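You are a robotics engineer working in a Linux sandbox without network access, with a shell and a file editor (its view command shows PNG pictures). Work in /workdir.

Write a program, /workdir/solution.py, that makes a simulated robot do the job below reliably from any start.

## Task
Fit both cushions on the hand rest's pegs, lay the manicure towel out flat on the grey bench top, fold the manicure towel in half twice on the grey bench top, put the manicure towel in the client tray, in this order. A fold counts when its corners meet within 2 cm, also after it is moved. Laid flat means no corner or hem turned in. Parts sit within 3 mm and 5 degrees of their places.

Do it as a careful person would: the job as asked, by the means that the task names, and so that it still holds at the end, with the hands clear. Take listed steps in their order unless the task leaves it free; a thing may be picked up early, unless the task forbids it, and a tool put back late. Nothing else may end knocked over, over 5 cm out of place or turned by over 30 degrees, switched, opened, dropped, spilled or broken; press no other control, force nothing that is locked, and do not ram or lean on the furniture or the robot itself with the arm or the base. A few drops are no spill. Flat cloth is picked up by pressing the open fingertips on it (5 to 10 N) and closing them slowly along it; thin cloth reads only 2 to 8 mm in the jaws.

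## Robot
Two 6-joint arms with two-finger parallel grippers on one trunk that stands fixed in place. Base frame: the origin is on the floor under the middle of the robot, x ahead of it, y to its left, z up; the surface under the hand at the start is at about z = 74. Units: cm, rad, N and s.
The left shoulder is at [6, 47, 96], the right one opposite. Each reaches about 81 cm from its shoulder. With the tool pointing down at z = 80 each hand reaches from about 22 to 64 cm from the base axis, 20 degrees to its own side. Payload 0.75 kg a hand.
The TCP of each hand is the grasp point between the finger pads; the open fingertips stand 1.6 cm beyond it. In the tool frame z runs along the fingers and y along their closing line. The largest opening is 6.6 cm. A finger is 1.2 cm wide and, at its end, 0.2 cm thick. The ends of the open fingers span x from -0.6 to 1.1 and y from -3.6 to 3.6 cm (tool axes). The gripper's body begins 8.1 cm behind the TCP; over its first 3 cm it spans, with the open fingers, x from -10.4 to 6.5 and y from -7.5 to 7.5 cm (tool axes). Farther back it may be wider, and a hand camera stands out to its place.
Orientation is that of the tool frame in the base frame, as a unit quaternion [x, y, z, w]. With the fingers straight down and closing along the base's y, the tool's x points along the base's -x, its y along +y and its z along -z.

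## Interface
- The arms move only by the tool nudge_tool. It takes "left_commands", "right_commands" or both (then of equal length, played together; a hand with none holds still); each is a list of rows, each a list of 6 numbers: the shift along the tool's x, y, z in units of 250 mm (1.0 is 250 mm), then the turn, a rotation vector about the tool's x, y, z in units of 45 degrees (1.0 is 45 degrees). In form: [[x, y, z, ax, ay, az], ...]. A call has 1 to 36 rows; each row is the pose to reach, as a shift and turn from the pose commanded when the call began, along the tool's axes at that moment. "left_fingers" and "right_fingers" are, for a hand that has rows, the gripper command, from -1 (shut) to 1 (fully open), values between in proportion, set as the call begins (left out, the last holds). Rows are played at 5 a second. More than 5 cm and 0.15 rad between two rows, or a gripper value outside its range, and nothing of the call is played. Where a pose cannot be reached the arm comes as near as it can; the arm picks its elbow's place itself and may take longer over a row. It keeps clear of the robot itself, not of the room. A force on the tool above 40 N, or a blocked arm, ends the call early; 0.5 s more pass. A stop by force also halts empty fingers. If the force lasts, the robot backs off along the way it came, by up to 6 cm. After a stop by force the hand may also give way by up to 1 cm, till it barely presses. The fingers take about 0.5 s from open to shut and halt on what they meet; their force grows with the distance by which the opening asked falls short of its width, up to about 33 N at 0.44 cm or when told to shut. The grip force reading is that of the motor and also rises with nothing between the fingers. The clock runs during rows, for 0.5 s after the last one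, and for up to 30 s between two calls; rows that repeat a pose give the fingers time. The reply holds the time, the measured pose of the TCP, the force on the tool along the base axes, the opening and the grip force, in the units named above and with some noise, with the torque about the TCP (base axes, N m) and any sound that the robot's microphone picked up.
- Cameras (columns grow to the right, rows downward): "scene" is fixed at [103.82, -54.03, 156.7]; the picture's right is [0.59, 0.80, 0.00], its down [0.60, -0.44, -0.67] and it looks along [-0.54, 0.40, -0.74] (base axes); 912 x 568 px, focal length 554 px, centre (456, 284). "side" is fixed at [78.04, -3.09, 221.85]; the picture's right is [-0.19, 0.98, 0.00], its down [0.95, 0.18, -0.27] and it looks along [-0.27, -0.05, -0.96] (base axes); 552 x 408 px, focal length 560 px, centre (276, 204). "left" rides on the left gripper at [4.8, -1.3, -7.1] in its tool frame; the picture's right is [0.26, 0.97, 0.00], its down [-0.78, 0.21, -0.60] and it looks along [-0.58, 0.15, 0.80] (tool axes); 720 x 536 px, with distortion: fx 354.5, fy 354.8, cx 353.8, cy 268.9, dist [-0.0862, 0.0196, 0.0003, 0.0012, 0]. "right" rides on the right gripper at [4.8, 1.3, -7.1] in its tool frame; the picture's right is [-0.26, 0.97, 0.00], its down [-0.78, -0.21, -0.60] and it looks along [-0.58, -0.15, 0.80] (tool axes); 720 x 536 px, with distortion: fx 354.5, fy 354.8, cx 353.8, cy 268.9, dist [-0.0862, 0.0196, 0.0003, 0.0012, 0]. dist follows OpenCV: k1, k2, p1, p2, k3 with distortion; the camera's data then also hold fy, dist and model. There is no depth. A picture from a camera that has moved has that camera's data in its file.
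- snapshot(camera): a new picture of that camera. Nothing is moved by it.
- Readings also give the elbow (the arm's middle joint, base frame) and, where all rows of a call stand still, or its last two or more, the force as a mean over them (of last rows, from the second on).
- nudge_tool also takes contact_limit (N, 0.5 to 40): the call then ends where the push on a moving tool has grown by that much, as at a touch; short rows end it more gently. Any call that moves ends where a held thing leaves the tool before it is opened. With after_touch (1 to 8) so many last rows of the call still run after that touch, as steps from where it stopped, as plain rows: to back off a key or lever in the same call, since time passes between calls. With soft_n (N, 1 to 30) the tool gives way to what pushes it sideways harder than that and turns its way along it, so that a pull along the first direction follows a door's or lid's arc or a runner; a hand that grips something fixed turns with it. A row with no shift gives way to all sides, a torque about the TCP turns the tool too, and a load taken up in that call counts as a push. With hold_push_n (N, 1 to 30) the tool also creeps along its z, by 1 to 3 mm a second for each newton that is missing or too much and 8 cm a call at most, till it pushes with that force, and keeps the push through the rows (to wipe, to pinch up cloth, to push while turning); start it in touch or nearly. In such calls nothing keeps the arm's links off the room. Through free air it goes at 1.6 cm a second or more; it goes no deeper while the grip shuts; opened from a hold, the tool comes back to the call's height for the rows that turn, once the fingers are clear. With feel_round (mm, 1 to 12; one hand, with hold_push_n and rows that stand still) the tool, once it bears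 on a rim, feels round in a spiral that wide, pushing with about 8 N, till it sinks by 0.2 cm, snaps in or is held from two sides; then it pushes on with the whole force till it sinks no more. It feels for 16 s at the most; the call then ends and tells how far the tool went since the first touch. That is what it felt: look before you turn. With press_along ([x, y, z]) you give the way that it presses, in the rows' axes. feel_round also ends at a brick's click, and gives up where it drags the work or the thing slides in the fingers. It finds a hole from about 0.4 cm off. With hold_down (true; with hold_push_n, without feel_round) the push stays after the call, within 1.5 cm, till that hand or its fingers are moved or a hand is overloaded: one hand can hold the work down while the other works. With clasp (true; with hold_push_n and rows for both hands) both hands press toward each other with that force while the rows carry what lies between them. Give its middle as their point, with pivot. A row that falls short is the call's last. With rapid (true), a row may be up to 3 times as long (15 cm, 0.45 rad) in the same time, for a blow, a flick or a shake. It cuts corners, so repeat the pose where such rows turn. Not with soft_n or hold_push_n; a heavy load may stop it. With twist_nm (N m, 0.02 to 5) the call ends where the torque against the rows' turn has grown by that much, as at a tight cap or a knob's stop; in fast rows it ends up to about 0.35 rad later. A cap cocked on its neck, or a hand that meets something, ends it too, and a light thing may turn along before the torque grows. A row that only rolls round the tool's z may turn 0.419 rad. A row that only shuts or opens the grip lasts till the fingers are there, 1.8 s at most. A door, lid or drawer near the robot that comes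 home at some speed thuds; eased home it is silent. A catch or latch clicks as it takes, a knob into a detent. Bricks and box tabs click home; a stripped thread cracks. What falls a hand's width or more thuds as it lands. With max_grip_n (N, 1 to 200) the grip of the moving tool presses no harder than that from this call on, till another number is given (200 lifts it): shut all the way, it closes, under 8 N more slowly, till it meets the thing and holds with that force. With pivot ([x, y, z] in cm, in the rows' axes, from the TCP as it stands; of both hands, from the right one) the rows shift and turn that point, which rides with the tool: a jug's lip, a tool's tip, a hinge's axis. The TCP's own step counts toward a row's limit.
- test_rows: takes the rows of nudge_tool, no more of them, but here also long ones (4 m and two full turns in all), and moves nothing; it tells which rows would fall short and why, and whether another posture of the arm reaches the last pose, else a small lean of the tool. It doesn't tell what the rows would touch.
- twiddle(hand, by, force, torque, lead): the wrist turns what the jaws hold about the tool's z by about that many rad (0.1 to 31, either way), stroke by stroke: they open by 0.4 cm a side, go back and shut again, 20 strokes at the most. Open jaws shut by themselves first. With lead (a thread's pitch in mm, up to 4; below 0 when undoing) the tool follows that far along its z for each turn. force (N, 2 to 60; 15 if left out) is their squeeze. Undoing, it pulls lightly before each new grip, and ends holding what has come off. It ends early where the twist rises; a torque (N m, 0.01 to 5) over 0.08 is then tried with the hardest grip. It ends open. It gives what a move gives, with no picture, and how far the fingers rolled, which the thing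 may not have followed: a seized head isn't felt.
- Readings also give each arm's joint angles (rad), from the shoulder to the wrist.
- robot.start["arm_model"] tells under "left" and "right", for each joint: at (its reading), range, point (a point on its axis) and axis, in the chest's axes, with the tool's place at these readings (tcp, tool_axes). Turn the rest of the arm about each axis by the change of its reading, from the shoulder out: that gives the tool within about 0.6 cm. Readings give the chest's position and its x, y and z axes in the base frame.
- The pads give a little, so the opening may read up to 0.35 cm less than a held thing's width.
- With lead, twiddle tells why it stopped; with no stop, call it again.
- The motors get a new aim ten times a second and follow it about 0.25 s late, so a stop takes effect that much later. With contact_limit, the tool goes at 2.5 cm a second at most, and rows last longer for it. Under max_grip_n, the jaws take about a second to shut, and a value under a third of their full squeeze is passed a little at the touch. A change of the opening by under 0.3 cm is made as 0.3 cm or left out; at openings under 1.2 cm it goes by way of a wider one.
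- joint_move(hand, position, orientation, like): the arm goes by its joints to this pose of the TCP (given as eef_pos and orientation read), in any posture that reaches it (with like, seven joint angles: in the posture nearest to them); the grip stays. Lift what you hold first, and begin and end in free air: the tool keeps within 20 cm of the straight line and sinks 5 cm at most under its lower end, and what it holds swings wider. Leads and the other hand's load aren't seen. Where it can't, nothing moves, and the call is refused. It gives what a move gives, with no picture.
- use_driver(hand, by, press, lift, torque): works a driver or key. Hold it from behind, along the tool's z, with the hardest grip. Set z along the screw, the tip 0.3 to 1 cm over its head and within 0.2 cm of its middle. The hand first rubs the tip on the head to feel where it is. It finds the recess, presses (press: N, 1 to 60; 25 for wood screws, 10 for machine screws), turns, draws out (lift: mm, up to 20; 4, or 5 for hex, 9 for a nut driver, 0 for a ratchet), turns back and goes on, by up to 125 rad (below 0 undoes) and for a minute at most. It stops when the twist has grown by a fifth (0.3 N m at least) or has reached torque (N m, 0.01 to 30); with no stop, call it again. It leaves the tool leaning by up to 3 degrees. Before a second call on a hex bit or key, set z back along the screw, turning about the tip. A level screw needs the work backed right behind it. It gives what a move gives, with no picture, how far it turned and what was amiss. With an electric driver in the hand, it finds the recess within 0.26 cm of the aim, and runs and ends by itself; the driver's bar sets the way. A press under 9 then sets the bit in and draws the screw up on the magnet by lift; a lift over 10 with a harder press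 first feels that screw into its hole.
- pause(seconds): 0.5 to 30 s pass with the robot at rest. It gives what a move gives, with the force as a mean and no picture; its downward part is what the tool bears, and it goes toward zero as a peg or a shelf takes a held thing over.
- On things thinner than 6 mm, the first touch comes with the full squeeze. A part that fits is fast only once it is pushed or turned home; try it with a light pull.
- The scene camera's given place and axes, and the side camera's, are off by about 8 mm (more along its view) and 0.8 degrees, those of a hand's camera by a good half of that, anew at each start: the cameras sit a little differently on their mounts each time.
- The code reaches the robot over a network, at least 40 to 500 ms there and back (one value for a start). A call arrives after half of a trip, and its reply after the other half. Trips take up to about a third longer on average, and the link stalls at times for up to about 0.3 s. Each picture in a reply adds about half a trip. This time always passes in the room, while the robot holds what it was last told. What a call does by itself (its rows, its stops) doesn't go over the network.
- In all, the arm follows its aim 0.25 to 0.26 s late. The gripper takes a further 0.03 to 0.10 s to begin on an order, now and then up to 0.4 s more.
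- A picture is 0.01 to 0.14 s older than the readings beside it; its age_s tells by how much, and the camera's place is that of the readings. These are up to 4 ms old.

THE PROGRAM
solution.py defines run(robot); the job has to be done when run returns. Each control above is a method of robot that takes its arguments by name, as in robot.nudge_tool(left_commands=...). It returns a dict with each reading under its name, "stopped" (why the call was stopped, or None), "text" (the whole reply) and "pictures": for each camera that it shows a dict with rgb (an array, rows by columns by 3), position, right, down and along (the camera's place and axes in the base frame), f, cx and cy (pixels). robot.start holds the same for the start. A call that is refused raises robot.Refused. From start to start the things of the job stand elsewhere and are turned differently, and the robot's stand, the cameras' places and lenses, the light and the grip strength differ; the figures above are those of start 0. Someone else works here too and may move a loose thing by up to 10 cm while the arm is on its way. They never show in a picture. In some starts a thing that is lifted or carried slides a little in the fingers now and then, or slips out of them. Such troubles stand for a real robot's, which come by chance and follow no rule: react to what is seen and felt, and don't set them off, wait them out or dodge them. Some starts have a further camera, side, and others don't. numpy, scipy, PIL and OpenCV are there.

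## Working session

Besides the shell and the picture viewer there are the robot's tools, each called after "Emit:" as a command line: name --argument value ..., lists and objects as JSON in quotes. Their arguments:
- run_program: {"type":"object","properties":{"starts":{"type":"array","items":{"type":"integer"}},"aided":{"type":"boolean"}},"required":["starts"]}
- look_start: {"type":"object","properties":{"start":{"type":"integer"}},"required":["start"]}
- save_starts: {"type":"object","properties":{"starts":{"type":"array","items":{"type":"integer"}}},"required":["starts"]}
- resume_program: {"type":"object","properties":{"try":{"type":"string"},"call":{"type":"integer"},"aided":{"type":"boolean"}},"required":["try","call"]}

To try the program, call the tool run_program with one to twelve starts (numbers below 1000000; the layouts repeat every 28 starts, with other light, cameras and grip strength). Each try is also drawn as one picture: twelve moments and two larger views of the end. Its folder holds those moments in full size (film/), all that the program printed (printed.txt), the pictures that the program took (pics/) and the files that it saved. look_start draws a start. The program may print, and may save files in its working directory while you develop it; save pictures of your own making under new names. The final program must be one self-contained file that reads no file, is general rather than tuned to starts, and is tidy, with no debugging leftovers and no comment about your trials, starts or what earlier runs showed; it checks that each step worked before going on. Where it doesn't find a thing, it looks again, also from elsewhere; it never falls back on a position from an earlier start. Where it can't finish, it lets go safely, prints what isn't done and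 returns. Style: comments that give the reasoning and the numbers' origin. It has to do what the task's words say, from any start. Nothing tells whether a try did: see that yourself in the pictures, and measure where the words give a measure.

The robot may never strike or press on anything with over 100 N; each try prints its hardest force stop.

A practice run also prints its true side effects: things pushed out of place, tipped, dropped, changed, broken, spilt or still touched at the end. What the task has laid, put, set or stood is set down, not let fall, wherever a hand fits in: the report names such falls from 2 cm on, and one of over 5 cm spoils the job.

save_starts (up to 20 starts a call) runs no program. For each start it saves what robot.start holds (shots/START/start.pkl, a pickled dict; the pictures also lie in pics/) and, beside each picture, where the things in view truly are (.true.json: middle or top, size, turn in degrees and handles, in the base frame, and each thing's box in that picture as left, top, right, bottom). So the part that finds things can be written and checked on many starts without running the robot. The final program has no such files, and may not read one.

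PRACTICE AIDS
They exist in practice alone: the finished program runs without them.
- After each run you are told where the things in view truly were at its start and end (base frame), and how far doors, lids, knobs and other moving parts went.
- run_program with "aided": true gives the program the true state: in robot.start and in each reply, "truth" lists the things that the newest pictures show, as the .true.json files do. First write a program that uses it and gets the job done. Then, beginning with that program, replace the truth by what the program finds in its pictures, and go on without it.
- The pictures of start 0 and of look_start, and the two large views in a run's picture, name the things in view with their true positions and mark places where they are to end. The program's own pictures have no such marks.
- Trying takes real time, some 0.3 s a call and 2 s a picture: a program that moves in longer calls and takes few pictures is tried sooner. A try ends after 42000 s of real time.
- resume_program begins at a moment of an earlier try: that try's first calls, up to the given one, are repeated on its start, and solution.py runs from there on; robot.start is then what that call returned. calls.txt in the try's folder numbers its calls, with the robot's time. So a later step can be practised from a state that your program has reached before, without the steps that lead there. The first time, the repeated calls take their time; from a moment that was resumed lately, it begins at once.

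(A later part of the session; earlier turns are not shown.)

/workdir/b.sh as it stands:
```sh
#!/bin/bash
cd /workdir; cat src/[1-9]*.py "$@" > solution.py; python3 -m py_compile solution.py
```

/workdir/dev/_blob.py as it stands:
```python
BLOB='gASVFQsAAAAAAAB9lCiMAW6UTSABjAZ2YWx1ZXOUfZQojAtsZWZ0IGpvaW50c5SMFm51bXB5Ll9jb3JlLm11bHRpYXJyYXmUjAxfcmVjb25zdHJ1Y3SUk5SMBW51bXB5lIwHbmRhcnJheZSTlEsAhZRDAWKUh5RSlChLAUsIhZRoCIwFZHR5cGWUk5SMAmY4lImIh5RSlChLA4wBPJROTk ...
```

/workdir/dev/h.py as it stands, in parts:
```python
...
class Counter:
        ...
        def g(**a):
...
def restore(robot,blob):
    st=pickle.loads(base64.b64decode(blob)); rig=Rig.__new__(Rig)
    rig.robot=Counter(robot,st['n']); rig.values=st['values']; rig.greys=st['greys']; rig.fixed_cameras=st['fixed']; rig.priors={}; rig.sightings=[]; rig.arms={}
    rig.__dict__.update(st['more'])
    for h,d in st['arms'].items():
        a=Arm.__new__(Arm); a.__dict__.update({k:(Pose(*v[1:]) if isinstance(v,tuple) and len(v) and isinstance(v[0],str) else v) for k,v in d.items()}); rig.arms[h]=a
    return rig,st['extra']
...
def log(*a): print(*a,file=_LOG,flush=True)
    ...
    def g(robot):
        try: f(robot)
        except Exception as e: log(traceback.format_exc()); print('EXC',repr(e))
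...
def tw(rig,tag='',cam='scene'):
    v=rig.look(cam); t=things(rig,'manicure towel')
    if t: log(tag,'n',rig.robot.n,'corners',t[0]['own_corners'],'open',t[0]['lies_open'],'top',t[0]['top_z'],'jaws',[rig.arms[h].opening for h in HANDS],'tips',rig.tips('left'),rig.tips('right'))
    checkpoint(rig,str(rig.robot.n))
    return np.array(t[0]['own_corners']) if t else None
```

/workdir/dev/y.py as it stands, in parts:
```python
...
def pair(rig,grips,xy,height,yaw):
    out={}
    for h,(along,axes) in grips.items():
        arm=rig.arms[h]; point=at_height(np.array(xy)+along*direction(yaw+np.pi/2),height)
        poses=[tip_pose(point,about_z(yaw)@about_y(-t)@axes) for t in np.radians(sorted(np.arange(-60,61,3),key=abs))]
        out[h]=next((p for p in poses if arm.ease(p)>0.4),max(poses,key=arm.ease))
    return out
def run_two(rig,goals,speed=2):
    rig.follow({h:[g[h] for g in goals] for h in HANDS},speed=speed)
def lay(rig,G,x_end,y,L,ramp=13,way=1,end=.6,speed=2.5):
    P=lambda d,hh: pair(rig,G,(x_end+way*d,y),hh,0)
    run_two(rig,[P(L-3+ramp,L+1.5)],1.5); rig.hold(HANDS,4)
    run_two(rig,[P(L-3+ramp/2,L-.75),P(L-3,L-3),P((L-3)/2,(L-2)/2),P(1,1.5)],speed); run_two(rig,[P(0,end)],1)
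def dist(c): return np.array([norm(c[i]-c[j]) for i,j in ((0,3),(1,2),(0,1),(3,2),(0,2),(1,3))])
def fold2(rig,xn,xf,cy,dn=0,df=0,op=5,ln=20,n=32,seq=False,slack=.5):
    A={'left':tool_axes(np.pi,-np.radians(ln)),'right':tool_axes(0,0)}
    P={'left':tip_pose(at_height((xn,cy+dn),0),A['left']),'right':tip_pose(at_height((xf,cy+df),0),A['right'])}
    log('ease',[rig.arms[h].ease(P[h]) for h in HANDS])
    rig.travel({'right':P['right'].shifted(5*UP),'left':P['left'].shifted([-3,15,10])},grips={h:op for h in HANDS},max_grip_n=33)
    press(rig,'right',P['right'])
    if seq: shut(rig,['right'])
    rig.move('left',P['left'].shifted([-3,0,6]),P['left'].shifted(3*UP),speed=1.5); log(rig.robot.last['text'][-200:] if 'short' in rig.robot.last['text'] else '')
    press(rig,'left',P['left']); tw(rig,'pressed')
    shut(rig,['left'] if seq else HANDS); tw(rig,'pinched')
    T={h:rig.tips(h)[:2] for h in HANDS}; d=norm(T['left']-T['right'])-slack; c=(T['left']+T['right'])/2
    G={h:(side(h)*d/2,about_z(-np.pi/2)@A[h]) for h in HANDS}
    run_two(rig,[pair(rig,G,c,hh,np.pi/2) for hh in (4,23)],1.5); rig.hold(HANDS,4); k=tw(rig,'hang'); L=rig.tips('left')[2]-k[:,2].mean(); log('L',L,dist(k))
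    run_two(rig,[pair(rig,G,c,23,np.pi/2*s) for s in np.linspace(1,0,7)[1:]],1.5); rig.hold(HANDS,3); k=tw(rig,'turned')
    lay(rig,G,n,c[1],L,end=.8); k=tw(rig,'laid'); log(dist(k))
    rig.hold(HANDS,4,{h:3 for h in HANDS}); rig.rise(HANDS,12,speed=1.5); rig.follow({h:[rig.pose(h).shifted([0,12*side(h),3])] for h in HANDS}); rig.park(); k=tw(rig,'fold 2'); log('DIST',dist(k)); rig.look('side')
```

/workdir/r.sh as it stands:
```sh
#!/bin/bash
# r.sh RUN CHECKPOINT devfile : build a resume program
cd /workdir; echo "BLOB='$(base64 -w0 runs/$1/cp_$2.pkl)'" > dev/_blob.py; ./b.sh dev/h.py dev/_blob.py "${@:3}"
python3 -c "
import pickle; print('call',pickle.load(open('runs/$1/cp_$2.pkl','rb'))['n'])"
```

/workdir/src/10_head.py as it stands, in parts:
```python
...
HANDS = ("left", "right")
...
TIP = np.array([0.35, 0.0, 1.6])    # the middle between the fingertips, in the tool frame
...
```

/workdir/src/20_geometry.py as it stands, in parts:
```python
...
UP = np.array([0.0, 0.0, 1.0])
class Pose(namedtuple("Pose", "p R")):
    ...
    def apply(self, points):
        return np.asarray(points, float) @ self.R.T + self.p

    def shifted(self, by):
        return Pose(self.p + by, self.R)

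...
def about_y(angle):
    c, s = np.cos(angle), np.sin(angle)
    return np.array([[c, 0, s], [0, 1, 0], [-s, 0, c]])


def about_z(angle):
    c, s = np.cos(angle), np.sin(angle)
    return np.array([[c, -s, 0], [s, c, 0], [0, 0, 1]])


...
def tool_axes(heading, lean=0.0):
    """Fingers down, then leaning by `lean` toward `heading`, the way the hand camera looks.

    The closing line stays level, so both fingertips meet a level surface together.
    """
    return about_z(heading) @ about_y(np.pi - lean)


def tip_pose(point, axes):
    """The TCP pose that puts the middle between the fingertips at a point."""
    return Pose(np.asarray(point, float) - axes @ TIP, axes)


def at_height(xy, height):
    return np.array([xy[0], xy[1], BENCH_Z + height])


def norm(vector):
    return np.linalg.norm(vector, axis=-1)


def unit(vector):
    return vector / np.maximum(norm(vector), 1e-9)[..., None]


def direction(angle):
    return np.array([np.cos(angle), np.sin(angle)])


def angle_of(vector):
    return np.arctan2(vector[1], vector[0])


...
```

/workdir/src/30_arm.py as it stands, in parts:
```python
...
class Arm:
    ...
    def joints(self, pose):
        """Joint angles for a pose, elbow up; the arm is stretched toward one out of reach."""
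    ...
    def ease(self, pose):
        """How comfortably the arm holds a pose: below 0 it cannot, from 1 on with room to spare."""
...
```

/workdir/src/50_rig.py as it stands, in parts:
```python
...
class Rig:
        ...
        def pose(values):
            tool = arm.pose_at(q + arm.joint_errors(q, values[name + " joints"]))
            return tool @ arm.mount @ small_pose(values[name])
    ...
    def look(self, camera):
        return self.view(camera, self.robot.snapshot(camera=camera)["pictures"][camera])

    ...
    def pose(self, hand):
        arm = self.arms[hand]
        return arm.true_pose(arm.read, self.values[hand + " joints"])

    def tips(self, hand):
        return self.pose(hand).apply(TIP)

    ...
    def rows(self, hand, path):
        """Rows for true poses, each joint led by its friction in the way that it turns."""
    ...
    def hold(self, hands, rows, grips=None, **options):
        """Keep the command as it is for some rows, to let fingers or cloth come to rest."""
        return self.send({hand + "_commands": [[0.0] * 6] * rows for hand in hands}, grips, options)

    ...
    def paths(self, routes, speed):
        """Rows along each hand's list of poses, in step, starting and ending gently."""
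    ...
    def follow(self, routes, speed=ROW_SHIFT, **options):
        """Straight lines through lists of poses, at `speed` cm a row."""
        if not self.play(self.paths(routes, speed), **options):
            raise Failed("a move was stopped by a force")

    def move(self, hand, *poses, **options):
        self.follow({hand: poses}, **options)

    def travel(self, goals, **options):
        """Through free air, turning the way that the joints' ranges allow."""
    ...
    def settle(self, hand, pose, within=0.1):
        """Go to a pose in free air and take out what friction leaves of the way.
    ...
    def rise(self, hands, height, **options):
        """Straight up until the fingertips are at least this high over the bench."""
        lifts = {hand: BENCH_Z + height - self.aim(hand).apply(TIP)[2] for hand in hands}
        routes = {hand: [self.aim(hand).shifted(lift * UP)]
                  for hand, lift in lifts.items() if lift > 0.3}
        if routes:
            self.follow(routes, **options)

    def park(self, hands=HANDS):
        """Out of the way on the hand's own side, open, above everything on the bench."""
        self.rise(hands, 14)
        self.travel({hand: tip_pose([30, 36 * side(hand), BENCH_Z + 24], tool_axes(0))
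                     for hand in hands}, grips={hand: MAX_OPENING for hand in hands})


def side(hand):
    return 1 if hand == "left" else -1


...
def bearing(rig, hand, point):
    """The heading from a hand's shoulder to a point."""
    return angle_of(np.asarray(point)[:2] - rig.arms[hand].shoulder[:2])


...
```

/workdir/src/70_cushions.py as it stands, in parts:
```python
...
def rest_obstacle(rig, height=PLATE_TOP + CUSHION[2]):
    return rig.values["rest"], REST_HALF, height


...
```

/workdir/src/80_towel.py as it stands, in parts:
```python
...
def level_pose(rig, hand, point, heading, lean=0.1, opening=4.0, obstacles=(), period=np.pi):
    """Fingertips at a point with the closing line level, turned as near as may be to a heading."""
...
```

View /workdir/v/a.png

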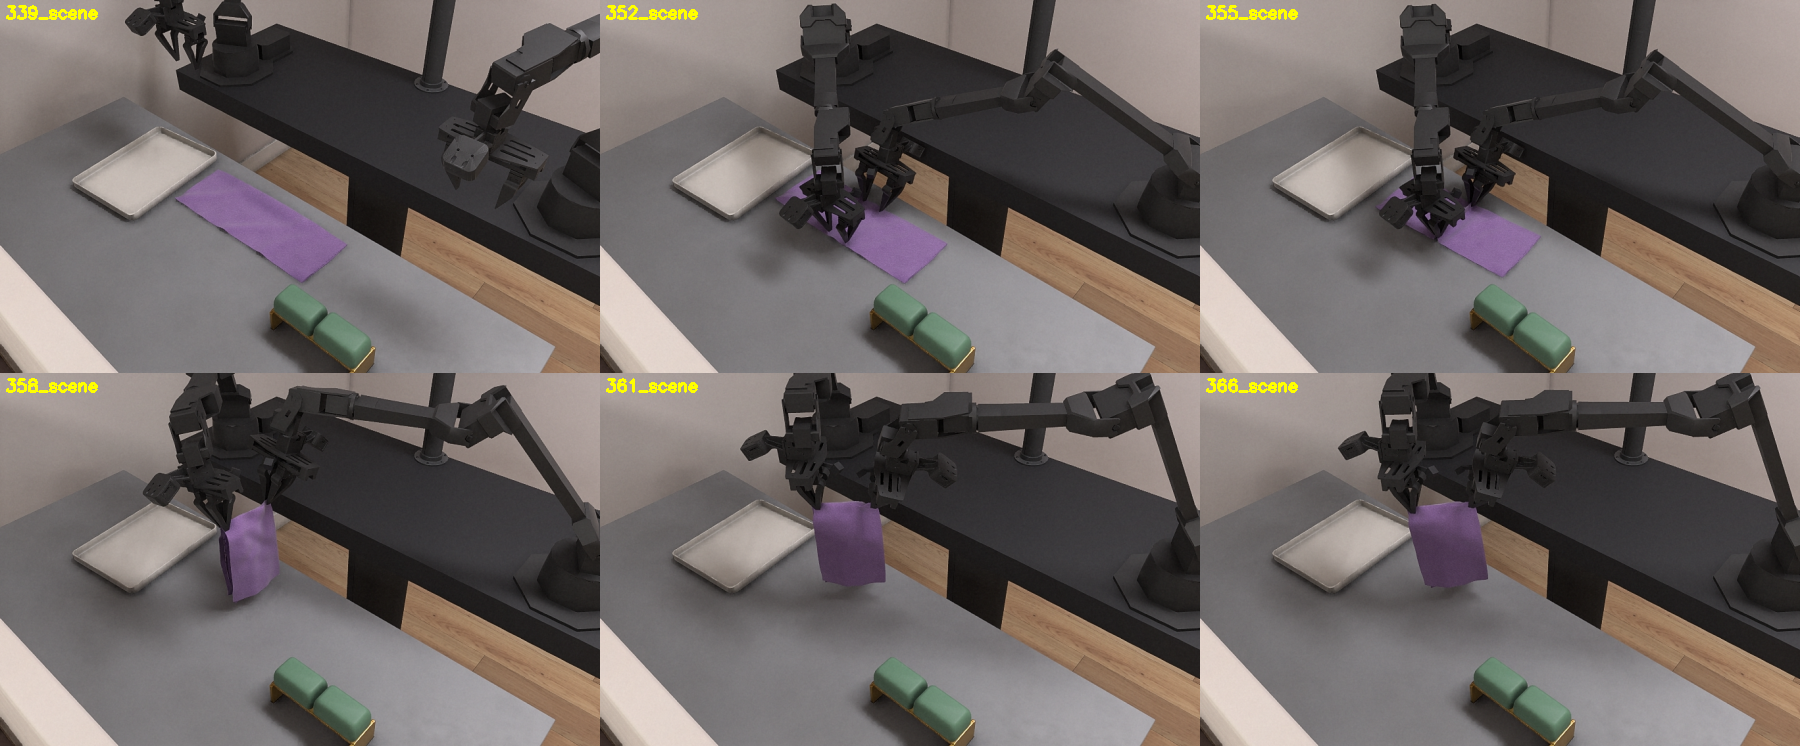

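```bash
cd /workdir; cat > dev/t12.py <<'E'
import copy
def probe(rig,paths):
    arms=copy.deepcopy(rig.arms)
    call={h+'_commands':rig.rows(h,p) for h,p in paths.items()}
    rig.arms=arms
    return rig.robot.r.test_rows(**call)
@guarded
def run(robot):
    rig,_=restore(robot,BLOB)
    c=np.array([40.6,-6.1])
    for ln,rn,d in ((20,0,10.6),(20,10,10.6),(20,20,10.6),(30,20,10.6)):
        A={'left':tool_axes(np.pi,-np.radians(ln)),'right':tool_axes(0,-np.radians(rn))}
        G={h:(side(h)*d/2,about_z(-np.pi/2)@A[h]) for h in HANDS}
        goals=[pair(rig,G,c,23,np.pi/2*s) for s in np.linspace(1,0,13)]
        log(ln,rn,[np.round([rig.arms[h].ease(g[h]) for h in HANDS],1).tolist() for g in goals[::3]])
        log([rig.arms['left'].joints(g['left']).round(2).tolist() for g in goals[::4]])
        r=probe(rig,{h:[g[h] for g in goals] for h in HANDS}); log(r['text'] if isinstance(r,dict) else r)
E
./r.sh 034_start5 307 dev/y.py dev/t12.py
```

```text
call 307
```

Emit:
resume_program --try "034_start5" --call 307 --aided true

```text
start 5: the program ran to its end; ended at 489 s after 4 calls; force stops 0; side effects: tw towel is still touched; picture: runs/035_start5/film.png
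truly, at the start (base frame, cm): cushion middle [39.5, 39.2, 75.8], turned 127.0 degrees; cushion middle [43.4, 11.7, 75.8], turned -27.0 degrees; manicure towel middle [51.1, -9.8, 76.1], its own corners [[51.1, 1.2, 74.1], [40.4, -8.0, 74.5], [57.4, -20.4, 74.1], [57.5, -4.6, 75.6]], 27% lying open; grey bench top top [58.0, -10.0, 74.0], turned -90.0 degrees; tray top [44.2, -34.8, 74.4], turned -88.0 degrees; hand rest middle [54.0, 24.5, 77.1], turned -90.0 degrees; client tray middle [44.2, -34.8, 75.1], turned -88.0 degrees
truly, at the end (base frame, cm): cushion middle [54.2, 28.9, 80.8], turned -90.0 degrees; cushion middle [54.2, 20.0, 80.8], turned -90.0 degrees; manicure towel middle [40.3, -5.9, 86.3], its own corners [[46.3, -5.7, 76.6], [44.0, -5.5, 77.8], [46.1, -8.3, 77.1], [46.9, -5.5, 77.4]], 6% lying open; grey bench top top [58.0, -10.0, 74.0], turned -90.0 degrees; tray top [45.2, -38.5, 74.4], turned -84.0 degrees; hand rest middle [54.2, 24.5, 77.1], turned -90.0 degrees; client tray middle [45.2, -38.5, 75.1], turned -84.0 degrees
```

```bash
cd /workdir; R=$(ls runs | tail -1); cut -c1-600 runs/$R/log.txt
```

```text
20 0 [[0.4, 0.6], [0.8, 0.5], [0.4, 0.5], [0.4, 1.2], [0.9, 1.8]]
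[[-1.16, 0.73, 0.75, 0.26, 1.38, 1.94], [-1.11, 0.61, 0.96, 0.2, 1.28, 2.53], [-0.74, 0.65, 1.03, -0.76, 1.34, -2.82], [-0.86, 0.65, 0.88, -0.23, 1.34, -2.41]]
left hand would fall short: row 9, 10, 11, 12, 13 (row 9: joint 6 at its end (1 is at the shoulder); short by 1.4 cm and 0.628 rad; another posture of the arm reaches the last pose)
20 10 [[0.4, 0.4], [0.8, 0.7], [0.4, 0.5], [0.4, 1.6], [0.9, 2.6]]
[[-1.16, 0.73, 0.75, 0.26, 1.38, 1.94], [-1.11, 0.61, 0.96, 0.2, 1.28, 2.53], [-0.74, 0.65, 1.03, -0.76, 1.34, -2.82], [-0.86, 0.65, 0.88, -0.23, 1.34, -2.41]]
left hand would fall short: row 9, 10, 11, 12, 13 (row 9: joint 6 at its end (1 is at the shoulder); short by 1.3 cm and 0.628 rad; another posture of the arm reaches the last pose)
20 20 [[0.4, 0.6], [0.8, 0.5], [0.4, 0.5], [0.4, 2.1], [0.9, 2.7]]
[[-1.16, 0.73, 0.75, 0.26, 1.38, 1.94], [-1.11, 0.61, 0.96, 0.2, 1.28, 2.53], [-0.74, 0.65, 1.03, -0.76, 1.34, -2.82], [-0.86, 0.65, 0.88, -0.23, 1.34, -2.41]]
left hand would fall short: row 9, 10, 11, 12, 13 (row 9: joint 6 at its end (1 is at the shoulder); short by 1.3 cm and 0.628 rad; another posture of the arm reaches the last pose)
30 20 [[0.6, 0.6], [1.7, 0.5], [0.6, 0.5], [0.6, 2.1], [1.8, 2.7]]
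[[-1.23, 0.72, 0.82, 0.47, 1.34, 1.84], [-1.14, 0.5, 1.2, 0.35, 1.03, 2.4], [-0.84, 0.46, 1.32, -0.52, 0.96, -2.81], [-0.81, 0.54, 1.13, -0.39, 1.1, -2.27]]
left hand would fall short: row 9, 10, 11, 12, 13 (row 9: joint 6 at its end (1 is at the shoulder); short by 1.0 cm and 0.367 rad; another posture of the arm reaches the last pose)
```

```bash
cd /workdir; python3 - <<'E'
s=open('dev/y.py').read()
a=s.index('def lay('); b=s.index('def dist(')
s=s[:a]+'''def lay(rig,G,end_xy,yaw,L,ramp=13,way=1,end=.6,speed=2.5,top=1.5):
    P=lambda d,hh: pair(rig,G,np.array(end_xy)+way*d*direction(yaw),hh,yaw)
    run_two(rig,[P(L-3+ramp,L+top+1),P(L-3+ramp,L+top)],1.5); rig.hold(HANDS,4); tw(rig,'start')
    run_two(rig,[P(L-3+ramp/2,L+top/2-1.5),P(L-3,L-3),P((L-3)/2,(L-2)/2),P(1,1.5)],speed); run_two(rig,[P(0,end)],1)
'''+s[b:]
a=s.index("    run_two(rig,[pair(rig,G,c,23,np.pi/2*s)")
s=s[:a]+'''    finish2(rig,G,c,L)
def finish2(rig,G,c,L):
    lay(rig,G,c+[0,10],np.pi/2,L,way=-1,end=.8); k=tw(rig,'laid'); log(dist(k),[np.degrees(np.arccos(-rig.pose(h).R[2,2])) for h in HANDS])
    rig.hold(HANDS,4,{h:3 for h in HANDS}); rig.rise(HANDS,12,speed=1.5); rig.follow({h:[rig.pose(h).shifted([0,12*side(h),3])] for h in HANDS}); rig.park(); k=tw(rig,'fold 2'); log('DIST',dist(k)); rig.look('side')
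'''
open('dev/y.py','w').write(s)
E
cat > dev/t12.py <<'E'
@guarded
def run(robot):
    rig,_=restore(robot,BLOB)
    c=np.array([40.6,-6.1]); d=10.6
    A={'left':tool_axes(np.pi,-np.radians(20)),'right':tool_axes(0,0)}
    G={h:(side(h)*d/2,about_z(-np.pi/2)@A[h]) for h in HANDS}
    finish2(rig,G,c,18.6)
E
./r.sh 034_start5 307 dev/y.py dev/t12.py
```

```text
call 307
```

Emit:
resume_program --try "034_start5" --call 307 --aided true

```text
start 5: the program ran to its end; ended at 514 s after 13 calls; force stops 0; side effects: none; picture: runs/036_start5/film.png
truly, at the start (base frame, cm): cushion middle [39.5, 39.2, 75.8], turned 127.0 degrees; cushion middle [43.4, 11.7, 75.8], turned -27.0 degrees; manicure towel middle [51.1, -9.8, 76.1], its own corners [[51.1, 1.2, 74.1], [40.4, -8.0, 74.5], [57.4, -20.4, 74.1], [57.5, -4.6, 75.6]], 27% lying open; grey bench top top [58.0, -10.0, 74.0], turned -90.0 degrees; tray top [44.2, -34.8, 74.4], turned -88.0 degrees; hand rest middle [54.0, 24.5, 77.1], turned -90.0 degrees; client tray middle [44.2, -34.8, 75.1], turned -88.0 degrees
truly, at the end (base frame, cm): cushion middle [54.2, 28.9, 80.8], turned -90.0 degrees; cushion middle [54.2, 20.0, 80.8], turned -90.0 degrees; manicure towel middle [41.1, -4.3, 74.5], its own corners [[48.3, -12.5, 74.1], [46.2, -12.1, 74.4], [48.4, -13.9, 74.9], [49.1, -10.9, 74.1]], 27% lying open; grey bench top top [58.0, -10.0, 74.0], turned -90.0 degrees; tray top [45.2, -38.5, 74.4], turned -84.0 degrees; client tray middle [45.2, -38.5, 75.1], turned -84.0 degrees; hand rest middle [54.2, 24.5, 77.1], turned -90.0 degrees
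```

```bash
cd /workdir; R=$(ls runs | tail -1); cut -c1-300 runs/$R/log.txt; cat > crop.sh <<'E'
#!/bin/bash
# crop.sh RUN cols first last : scene pictures cropped round the towel, others scaled
cd /workdir; python3 - "$@" <<'P'
import sys,glob,os,cv2,numpy as np
run,cols=sys.argv[1],int(sys.argv[2]); a=int(sys.argv[3]) if len(sys.argv)>3 else 1; b=int(sys.argv[4]) if len(sys.argv)>4 else 99
fs=sorted((f for f in glob.glob(f'runs/{run}/pics/*.png') if '/000_' not in f),key=lambda f:int(os.path.basename(f).split('_')[0]))[a-1:b]
W=1500//cols; H=W*3//4; out=[]
for f in fs:
    im=cv2.imread(f)
    if 'scene' in f or 'side' in f:
        l=np.log(cv2.GaussianBlur(im,(0,0),2).astype(float)+6); m=((l[...,0]-l[...,1])>.13)&((l[...,2]+l[...,0]-2*l[...,1])>.35)
        n,lab,st,_=cv2.connectedComponentsWithStats(m.astype(np.uint8))
        if n>1:
            x,y,w,h,_=st[1+st[1:,4].argmax()]; w2=int(max(w,h*4/3)*1.3+30); cx,cy=x+w/2,y+h/2
            im=cv2.getRectSubPix(im,(w2,w2*3//4),(float(cx),float(cy)))
    im=cv2.resize(im,(W,H),interpolation=cv2.INTER_CUBIC); cv2.putText(im,os.path.basename(f)[:-4],(4,16),0,.55,(0,255,255),1); out.append(im)
out+=[np.zeros_like(out[0])]*(-len(out)%cols)
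cv2.imwrite('v/a.png',np.vstack([np.hstack(out[i:i+cols]) for i in range(0,len(out),cols)]))
P
E
chmod +x crop.sh; ./crop.sh $R 4
```

```text
start n 310 corners [[47.0, -24.1, 76.1], [43.8, -23.8, 77.5], [47.2, -25.9, 76.9], [47.5, -23.7, 76.5]] open 0.07 top 95.8 jaws [0.33, 0.31] tips [ 35.43 -24.69  94.54] [ 46.04 -24.6   94.52]
laid n 313 corners [[48.4, -11.9, 74.1], [46.3, -11.5, 74.4], [48.5, -13.3, 74.9], [49.2, -10.3, 74.1]] open 0.25 top 76.6 jaws [0.31, 0.24] tips [35.36  3.87 74.82] [46.09  4.06 75.48]
[1.79 2.89 2.16 3.18 1.62 3.15] [np.float64(19.883760433184694), np.float64(45.36333184089678)]
fold 2 n 319 corners [[48.3, -12.5, 74.1], [46.2, -12.1, 74.4], [48.4, -13.9, 74.9], [49.1, -10.9, 74.1]] open 0.27 top 76.5 jaws [6.6, 6.6] tips [30.09 35.95 98.17] [ 29.97 -35.95  98.56]
DIST [1.79 2.89 2.16 3.18 1.62 3.15]
```

View /workdir/v/a.png

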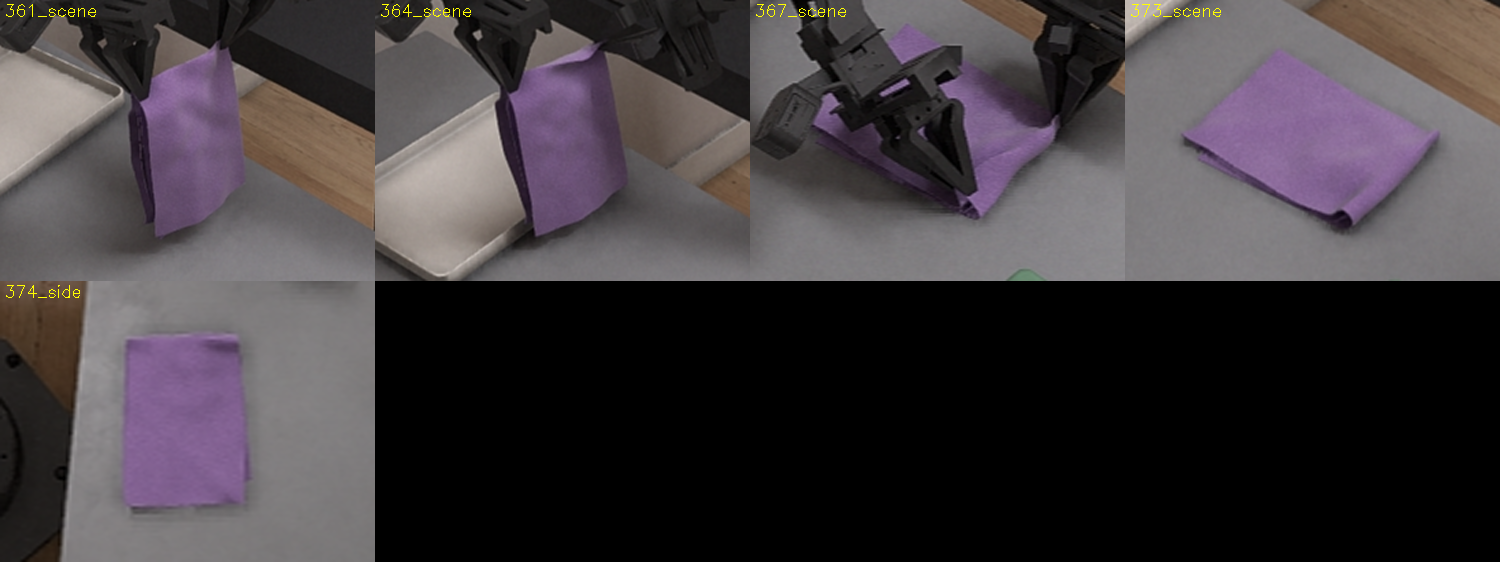

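```bash
cd /workdir; cat > dev/y.py <<'E'
OFF=np.array([.7,.25])
def press(rig,hand,pose,F=8):
    rig.settle(hand,pose.shifted(1.6*UP),0.12); a=rig.tips(hand)-pose.apply(TIP)
    rig.move(hand,pose.shifted(0.3*UP),speed=0.4); b=rig.tips(hand)-pose.apply(TIP)
    rig.hold([hand],6,hold_push_n=F,press_along=(pose.R.T@-UP).tolist())
    log('  press',hand,a,b,rig.tips(hand)-pose.apply(TIP),'roll %.1f'%np.degrees(np.arcsin(rig.pose(hand).R[2,1])))
def shut(rig,hands,soft=6):
    rig.hold(hands,14,{h:0 for h in hands},max_grip_n=soft); a=[rig.arms[h].opening for h in hands]
    rig.hold(hands,4,{h:0 for h in hands},max_grip_n=33); log('  shut',a,[rig.arms[h].opening for h in hands],[rig.tips(h) for h in hands])
def pair(rig,grips,xy,height,yaw,tilt=0):
    out={}
    for h,(along,axes) in grips.items():
        arm=rig.arms[h]; point=at_height(np.array(xy)+along*direction(yaw+np.pi/2),height)
        poses=[tip_pose(point,about_z(yaw)@about_y(-t)@axes) for t in np.radians(sorted(np.arange(-60,61,3),key=lambda t:abs(t-tilt)))]
        out[h]=next((p for p in poses if arm.ease(p)>0.4),max(poses,key=arm.ease))
    return out
def run_two(rig,goals,speed=2):
    rig.follow({h:[g[h] for g in goals] for h in HANDS},speed=speed)
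def lay(rig,G,end_xy,yaw,L,ramp=13,end=.6,speed=2.5,top=1.5,tilt=35):
    P=lambda d,hh: pair(rig,G,np.array(end_xy)+d*direction(yaw),hh,yaw,tilt)
    run_two(rig,[P(L-3+ramp,L+top+1),P(L-3+ramp,L+top)],1.5); rig.hold(HANDS,4); tw(rig,'start')
    run_two(rig,[P(L-3+ramp/2,L+top/2-1.5),P(L-3,L-3),P((L-3)/2,(L-2)/2),P(1,1.5)],speed); run_two(rig,[P(0,end)],1)
    k=tw(rig,'laid'); log(dist(k),[np.degrees(np.arccos(-rig.pose(h).R[2,2])) for h in HANDS])
def let_go(rig,tag):
    rig.hold(HANDS,4,{h:2.5 for h in HANDS})
    rig.follow({h:[rig.pose(h).shifted(-4*rig.pose(h).R[:,2]),rig.pose(h).shifted(-4*rig.pose(h).R[:,2]+[0,8*side(h),10])] for h in HANDS},speed=1.5)
    rig.park(); k=tw(rig,tag); log('DIST',dist(k)); rig.look('side'); return k
def dist(c): return np.array([norm(c[i]-c[j]) for i,j in ((0,3),(1,2),(0,1),(3,2),(0,2),(1,3))])
def pat(rig,h,xy,F=8):
    pose=level_pose(rig,h,at_height(xy,0),bearing(rig,h,xy),0,0,[rest_obstacle(rig)])
    rig.travel({h:pose.shifted(5*UP)},grips={h:0}); rig.move(h,pose.shifted(.4*UP),speed=.8)
    rig.hold([h],6,hold_push_n=F,press_along=(pose.R.T@-UP).tolist()); rig.move(h,rig.pose(h).shifted(5*UP),speed=1.5)
def fold1(rig,pl,pr,end_xy,op=5,ramp=13,slack=.4):
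    yaw=angle_of(pl-pr)-np.pi/2
    A={h:tool_axes(-side(h)*np.pi/2) for h in HANDS}; pts={'left':pl,'right':pr}
    P={h:level_pose(rig,h,at_height(pts[h],0),yaw-side(h)*np.pi/2,0,op,period=2*np.pi) for h in HANDS}
    rig.travel({h:P[h].shifted(5*UP) for h in HANDS},grips={h:op for h in HANDS},max_grip_n=33)
    for h in HANDS: press(rig,h,P[h])
    shut(rig,HANDS); tw(rig,'pinched')
    T={h:rig.tips(h)[:2] for h in HANDS}; d=norm(pl-pr)-slack; c=(T['left']+T['right'])/2
    G={h:(side(h)*d/2,about_z(-yaw)@P[h].R) for h in HANDS}
    run_two(rig,[pair(rig,G,c,hh,yaw) for hh in (4,17)],1.5); rig.hold(HANDS,4); k=tw(rig,'hang'); L=rig.tips('left')[2]-k[:,2].mean(); log('L',L,dist(k))
    lay(rig,G,end_xy,0,L,ramp); return let_go(rig,'fold 1')
def fold2(rig,pn,pf,end_xy,op=5,ln=33,slack=.5):
    yaw=angle_of(pf-pn)
    A={'left':tool_axes(yaw,np.radians(ln)),'right':tool_axes(yaw,0)}
    P={'left':tip_pose(at_height(pn,0),A['left']),'right':tip_pose(at_height(pf,0),A['right'])}
    log('ease',[rig.arms[h].ease(P[h]) for h in HANDS])
    rig.travel({'right':P['right'].shifted(5*UP),'left':P['left'].shifted([-3,15,10])},grips={h:op for h in HANDS},max_grip_n=33)
    press(rig,'right',P['right'])
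    rig.move('left',P['left'].shifted([-4,0,4]),P['left'].shifted(2*UP),speed=1.5)
    press(rig,'left',P['left']); tw(rig,'pressed')
    shut(rig,HANDS); tw(rig,'pinched')
    T={h:rig.tips(h)[:2] for h in HANDS}; d=norm(pf-pn)-slack; c=(T['left']+T['right'])/2; yaw+=np.pi/2
    G={h:(side(h)*d/2,about_z(-yaw)@A[h]) for h in HANDS}
    run_two(rig,[pair(rig,G,c,hh,yaw) for hh in (4,23)],1.5); rig.hold(HANDS,4); k=tw(rig,'hang'); L=rig.tips('left')[2]-k[:,2].mean(); log('L',L,dist(k))
    run_two(rig,[pair(rig,G,c,23,yaw*s,35*(1-s)) for s in np.linspace(1,0,7)[1:]],1.5)
    lay(rig,G,end_xy,0,L,end=.8); return let_go(rig,'fold 2')
E
cat > dev/t11.py <<'E'
@guarded
def run(robot):
    rig,_=restore(robot,BLOB); c=tw(rig,'start')[:,:2]+OFF
    for h,i in (('left',0),('right',1)):
        for d in (1.8,.8): pat(rig,h,c[i]+d*unit(np.array([1.,-side(h)])))
    rig.rise(HANDS,10); c=tw(rig,'patted')[:,:2]+OFF
    pl=np.array([c[3,0]-13.9,c[3,1]-1.7]); pr=np.array([c[2,0]-13.9,c[2,1]+1.7])
    k=fold1(rig,pl,pr,(33,-5))[:,:2]+OFF
    far=k.mean(0); fold2(rig,far+[-12.3,0],far+[-1.5,0],(33,-5))
E
./r.sh 021_start5 262 dev/y.py dev/t11.py
```

```text
call 262
```

Emit:
resume_program --try "021_start5" --call 262 --aided true

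```text
start 5: the program ran to its end; ended at 531 s after 81 calls; force stops 0; side effects: none; picture: runs/037_start5/film.png
truly, at the start (base frame, cm): cushion middle [39.5, 39.2, 75.8], turned 127.0 degrees; cushion middle [43.4, 11.7, 75.8], turned -27.0 degrees; manicure towel middle [51.1, -9.8, 76.1], its own corners [[51.1, 1.2, 74.1], [40.4, -8.0, 74.5], [57.4, -20.4, 74.1], [57.5, -4.6, 75.6]], 27% lying open; grey bench top top [58.0, -10.0, 74.0], turned -90.0 degrees; tray top [44.2, -34.8, 74.4], turned -88.0 degrees; hand rest middle [54.0, 24.5, 77.1], turned -90.0 degrees; client tray middle [44.2, -34.8, 75.1], turned -88.0 degrees
truly, at the end (base frame, cm): cushion middle [54.2, 28.9, 80.8], turned -90.0 degrees; cushion middle [54.2, 20.0, 80.8], turned -90.0 degrees; manicure towel middle [48.4, -10.1, 75.5], its own corners [[57.5, -17.9, 74.4], [55.8, -11.1, 74.9], [57.5, -16.0, 74.1], [57.3, -11.6, 75.0]], 23% lying open; grey bench top top [58.0, -10.0, 74.0], turned -90.0 degrees; tray top [45.2, -38.5, 74.4], turned -84.0 degrees; client tray middle [45.2, -38.5, 75.1], turned -84.0 degrees; hand rest middle [54.2, 24.5, 77.1], turned -90.0 degrees
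   [306] left hand out of reach, approached as far as the arm can
   [316] left hand out of reach, approached as far as the arm can
   [317] left hand out of reach, approached as far as the arm can
   [318] left hand out of reach, approached as far as the arm can
   [319] left hand out of reach, approached as far as the arm can
   [320] left hand out of reach, approached as far as the arm can
   [321] left hand out of reach, approached as far as the arm can
   [322] left hand out of reach, approached as far as the arm can
   [323] left hand out of reach, approached as far as the arm can
   [324] left hand out of reach, approached as far as the arm can
   [336] right hand out of reach, approached as far as the arm can
   [337] right hand out of reach, approached as far as the arm can
```

```bash
cd /workdir; R=$(ls runs | tail -1); cut -c1-220 runs/$R/log.txt; ./crop.sh $R 4 2
```

```text
start n 263 corners [[30.4, 12.1, 76.1], [30.8, -24.4, 76.3], [57.4, -26.1, 74.7], [57.3, 13.3, 74.2]] open 0.97 top 76.3 jaws [6.58, 6.6] tips [30.11 35.91 98.3 ] [ 30.02 -36.11  98.1 ]
patted n 281 corners [[30.0, 12.8, 74.9], [30.1, -25.0, 74.7], [57.4, -26.1, 74.7], [57.3, 13.3, 74.2]] open 0.98 top 75.1 jaws [0.0, 0.0] tips [31.71 12.01 83.54] [ 31.7  -23.73  84.02]
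  press left [ 0.02 -0.01  1.55] [-0.13  0.11  0.38] [ 0.03 -0.05  0.33] roll 0.2
  press right [ 0.02 -0.07  1.39] [0.27 0.24 0.95] [0.39 0.25 0.42] roll -1.1
  shut [0.26, 0.29] [0.26, 0.24] [array([44.18, 11.68, 74.31]), array([ 44.64, -23.85,  74.39])]
pinched n 295 corners [[31.9, 13.4, 74.8], [32.7, -26.0, 74.9], [56.5, -26.2, 74.9], [55.3, 13.4, 74.2]] open 0.9 top 75.9 jaws [0.26, 0.24] tips [44.18 11.68 74.31] [ 44.64 -23.85  74.39]
hang n 298 corners [[42.2, 13.5, 77.6], [42.4, -25.4, 78.3], [43.3, -26.7, 80.1], [43.5, 12.8, 77.3]] open 0.15 top 91.2 jaws [0.26, 0.24] tips [44.34 12.01 89.75] [ 44.18 -24.02  89.88]
L 11.428963149732212 [ 1.51  2.4  38.91 39.6  40.29 38.23]
start n 301 corners [[53.2, 14.4, 75.5], [49.1, -22.1, 76.0], [53.1, -25.2, 78.3], [54.6, 13.8, 75.9]] open 0.21 top 88.7 jaws [0.26, 0.22] tips [54.42 12.58 87.52] [ 54.69 -22.65  87.63]
laid n 304 corners [[44.4, 14.8, 74.5], [42.6, -22.5, 74.1], [43.9, -25.5, 74.4], [44.5, 14.2, 74.5]] open 0.49 top 76.0 jaws [0.26, 0.22] tips [33.03 12.7  74.53] [ 33.27 -22.75  74.83]
[ 0.61  3.28 37.35 39.7  40.3  36.75] [np.float64(36.52713031561721), np.float64(36.73972143684237)]
fold 1 n 309 corners [[44.6, 14.6, 74.4], [41.4, -22.7, 74.1], [43.0, -25.6, 74.6], [44.7, 14.0, 74.5]] open 0.49 top 76.3 jaws [6.6, 6.56] tips [29.97 35.64 98.22] [ 30.01 -35.81  97.87]
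DIST [ 0.62  3.35 37.44 39.64 40.23 36.85]
ease [np.float64(0.5106215148929151), np.float64(0.3423636084312549)]
  press right [-0.09 -0.06  1.45] [ 0.03 -0.    0.52] [0.22 0.23 0.47] roll 0.2
  press left [-3.47  1.42  4.79] [-3.47  1.41  4.79] [-3.47  1.4   4.79] roll 0.6
pressed n 325 corners [[44.7, 14.9, 74.5], [41.9, -22.3, 74.1], [43.6, -25.1, 74.6], [44.8, 14.3, 74.5]] open 0.51 top 76.4 jaws [4.99, 5.06] tips [28.36 -3.28 78.79] [42.92 -4.35 74.46]
  shut [0.0, 1.45] [0.0, 0.73] [array([28.35, -3.41, 78.75]), array([43.03, -4.17, 74.48])]
pinched n 328 corners [[46.2, 13.1, 74.4], [44.1, -20.2, 74.1], [46.8, -22.0, 74.6], [46.4, 12.2, 74.5]] open 0.46 top 77.3 jaws [0.0, 0.73] tips [28.35 -3.41 78.75] [43.03 -4.17 74.48]
hang n 331 corners [[47.4, -4.3, 79.0], [42.2, -3.2, 78.4], [47.2, -5.2, 78.2], [43.1, -2.9, 79.4]] open 0.11 top 97.3 jaws [0.0, 0.31] tips [30.11 -3.82 96.08] [40.89 -3.97 95.56]
L 17.327214806839976 [4.54 5.39 5.35 4.85 1.22 1.38]
start n 335 corners [[60.2, -17.4, 76.4], [61.0, -12.3, 75.3], [59.8, -16.7, 75.2], [61.8, -11.4, 77.1]] open 0.12 top 93.9 jaws [0.0, 0.29] tips [60.21  0.1  92.53] [ 60.37 -10.16  92.72]
laid n 338 corners [[55.6, -17.8, 74.8], [55.4, -10.6, 75.4], [56.5, -16.3, 74.4], [56.7, -11.7, 75.7]] open 0.18 top 86.2 jaws [0.0, 0.29] tips [41.71 -0.02 83.33] [ 44.17 -10.18  85.06]
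[6.26 5.89 7.23 4.78 1.79 1.73] [np.float64(37.06008703955483), np.float64(36.065406711851445)]
fold 2 n 342 corners [[57.5, -17.9, 74.4], [55.8, -11.1, 74.9], [57.5, -16.0, 74.1], [57.3, -11.6, 75.0]] open 0.23 top 78.7 jaws [6.6, 6.6] tips [30.08 35.93 98.33] [ 30.15 -36.02  98.17]
DIST [6.33 5.25 7.03 4.5  1.92 1.58]
```

View /workdir/v/a.png

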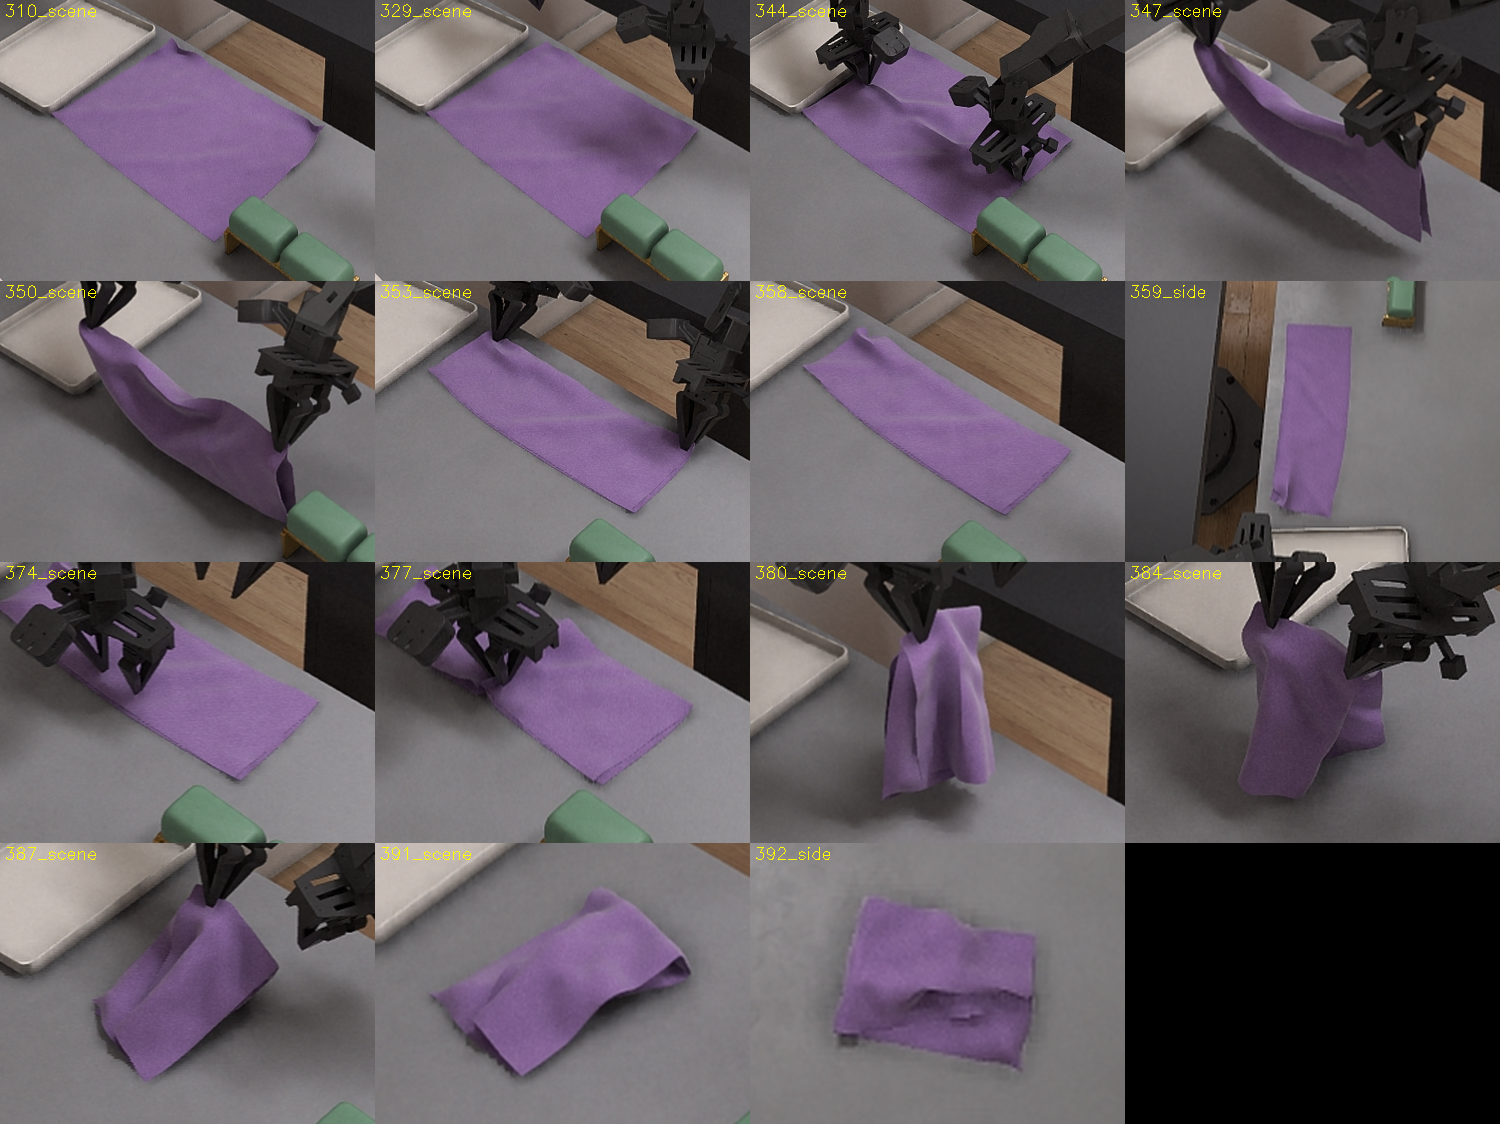

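```bash
cd /workdir; cat >> dev/h.py <<'E'
import copy
def probe(rig,paths):
    arms=copy.deepcopy(rig.arms)
    call={h+'_commands':rig.rows(h,p) for h,p in paths.items()}
    rig.arms=arms
    r=rig.robot.r.test_rows(**call); return r['text'] if isinstance(r,dict) else r
E
cat > dev/t12.py <<'E'
@guarded
def run(robot):
    rig,_=restore(robot,BLOB)
    def T(tag,xn,xf,y,AL,AR):
        L=tip_pose(at_height((xn,y),.4),AL); R=tip_pose(at_height((xf,y),.4),AR)
        log(tag,xn,xf,y,'|',probe(rig,{'left':[L.shifted([0,15,10]),L.shifted([0,0,8]),L],'right':[R.shifted([0,-5,10]),R,R]}).replace('\n',' ')[:260])
    r=np.radians
    T('b33',31.8,42.6,-4.6,tool_axes(0,r(33)),tool_axes(0))
    T('b33 alone',31.8,60,-4.6,tool_axes(0,r(33)),tool_axes(0,r(50)))
    T('b45',31.8,42.6,-4.6,tool_axes(0,r(45)),tool_axes(0))
    for ln in (0,5,10,15): T('bb%d'%ln,31.8,42.6,-4,tool_axes(np.pi,-r(ln)),tool_axes(0))
    for xn in (30,28,26,24):
        for ln in (10,20): T('bb%d'%ln,xn,xn+11,-4,tool_axes(np.pi,-r(ln)),tool_axes(0))
    for x in (23,21,19,17):
        P={h:tip_pose(at_height((x,-4+side(h)*18.5),9),tool_axes(-side(h)*np.pi/2)) for h in HANDS}
        log('near',x,probe(rig,{h:[P[h].shifted([10,0,10]),P[h]] for h in HANDS}).replace('\n',' ')[:200])
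E
./r.sh 037_start5 309 dev/y.py dev/t12.py
```

```text
call 309
```

Emit:
resume_program --try "037_start5" --call 309 --aided true

```text
start 5: the program ran to its end; ended at 475 s after 19 calls; force stops 0; side effects: none; picture: runs/038_start5/film.png
truly, at the start (base frame, cm): cushion middle [39.5, 39.2, 75.8], turned 127.0 degrees; cushion middle [43.4, 11.7, 75.8], turned -27.0 degrees; manicure towel middle [51.1, -9.8, 76.1], its own corners [[51.1, 1.2, 74.1], [40.4, -8.0, 74.5], [57.4, -20.4, 74.1], [57.5, -4.6, 75.6]], 27% lying open; grey bench top top [58.0, -10.0, 74.0], turned -90.0 degrees; tray top [44.2, -34.8, 74.4], turned -88.0 degrees; hand rest middle [54.0, 24.5, 77.1], turned -90.0 degrees; client tray middle [44.2, -34.8, 75.1], turned -88.0 degrees
truly, at the end (base frame, cm): cushion middle [54.2, 28.9, 80.8], turned -90.0 degrees; cushion middle [54.2, 20.0, 80.8], turned -90.0 degrees; manicure towel middle [38.2, -5.1, 74.3], its own corners [[44.6, 14.6, 74.4], [41.4, -22.7, 74.1], [43.0, -25.6, 74.6], [44.7, 14.0, 74.5]], 49% lying open; grey bench top top [58.0, -10.0, 74.0], turned -90.0 degrees; tray top [45.2, -38.5, 74.4], turned -84.0 degrees; client tray middle [45.2, -38.5, 75.1], turned -84.0 degrees; hand rest middle [54.2, 24.5, 77.1], turned -90.0 degrees
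```

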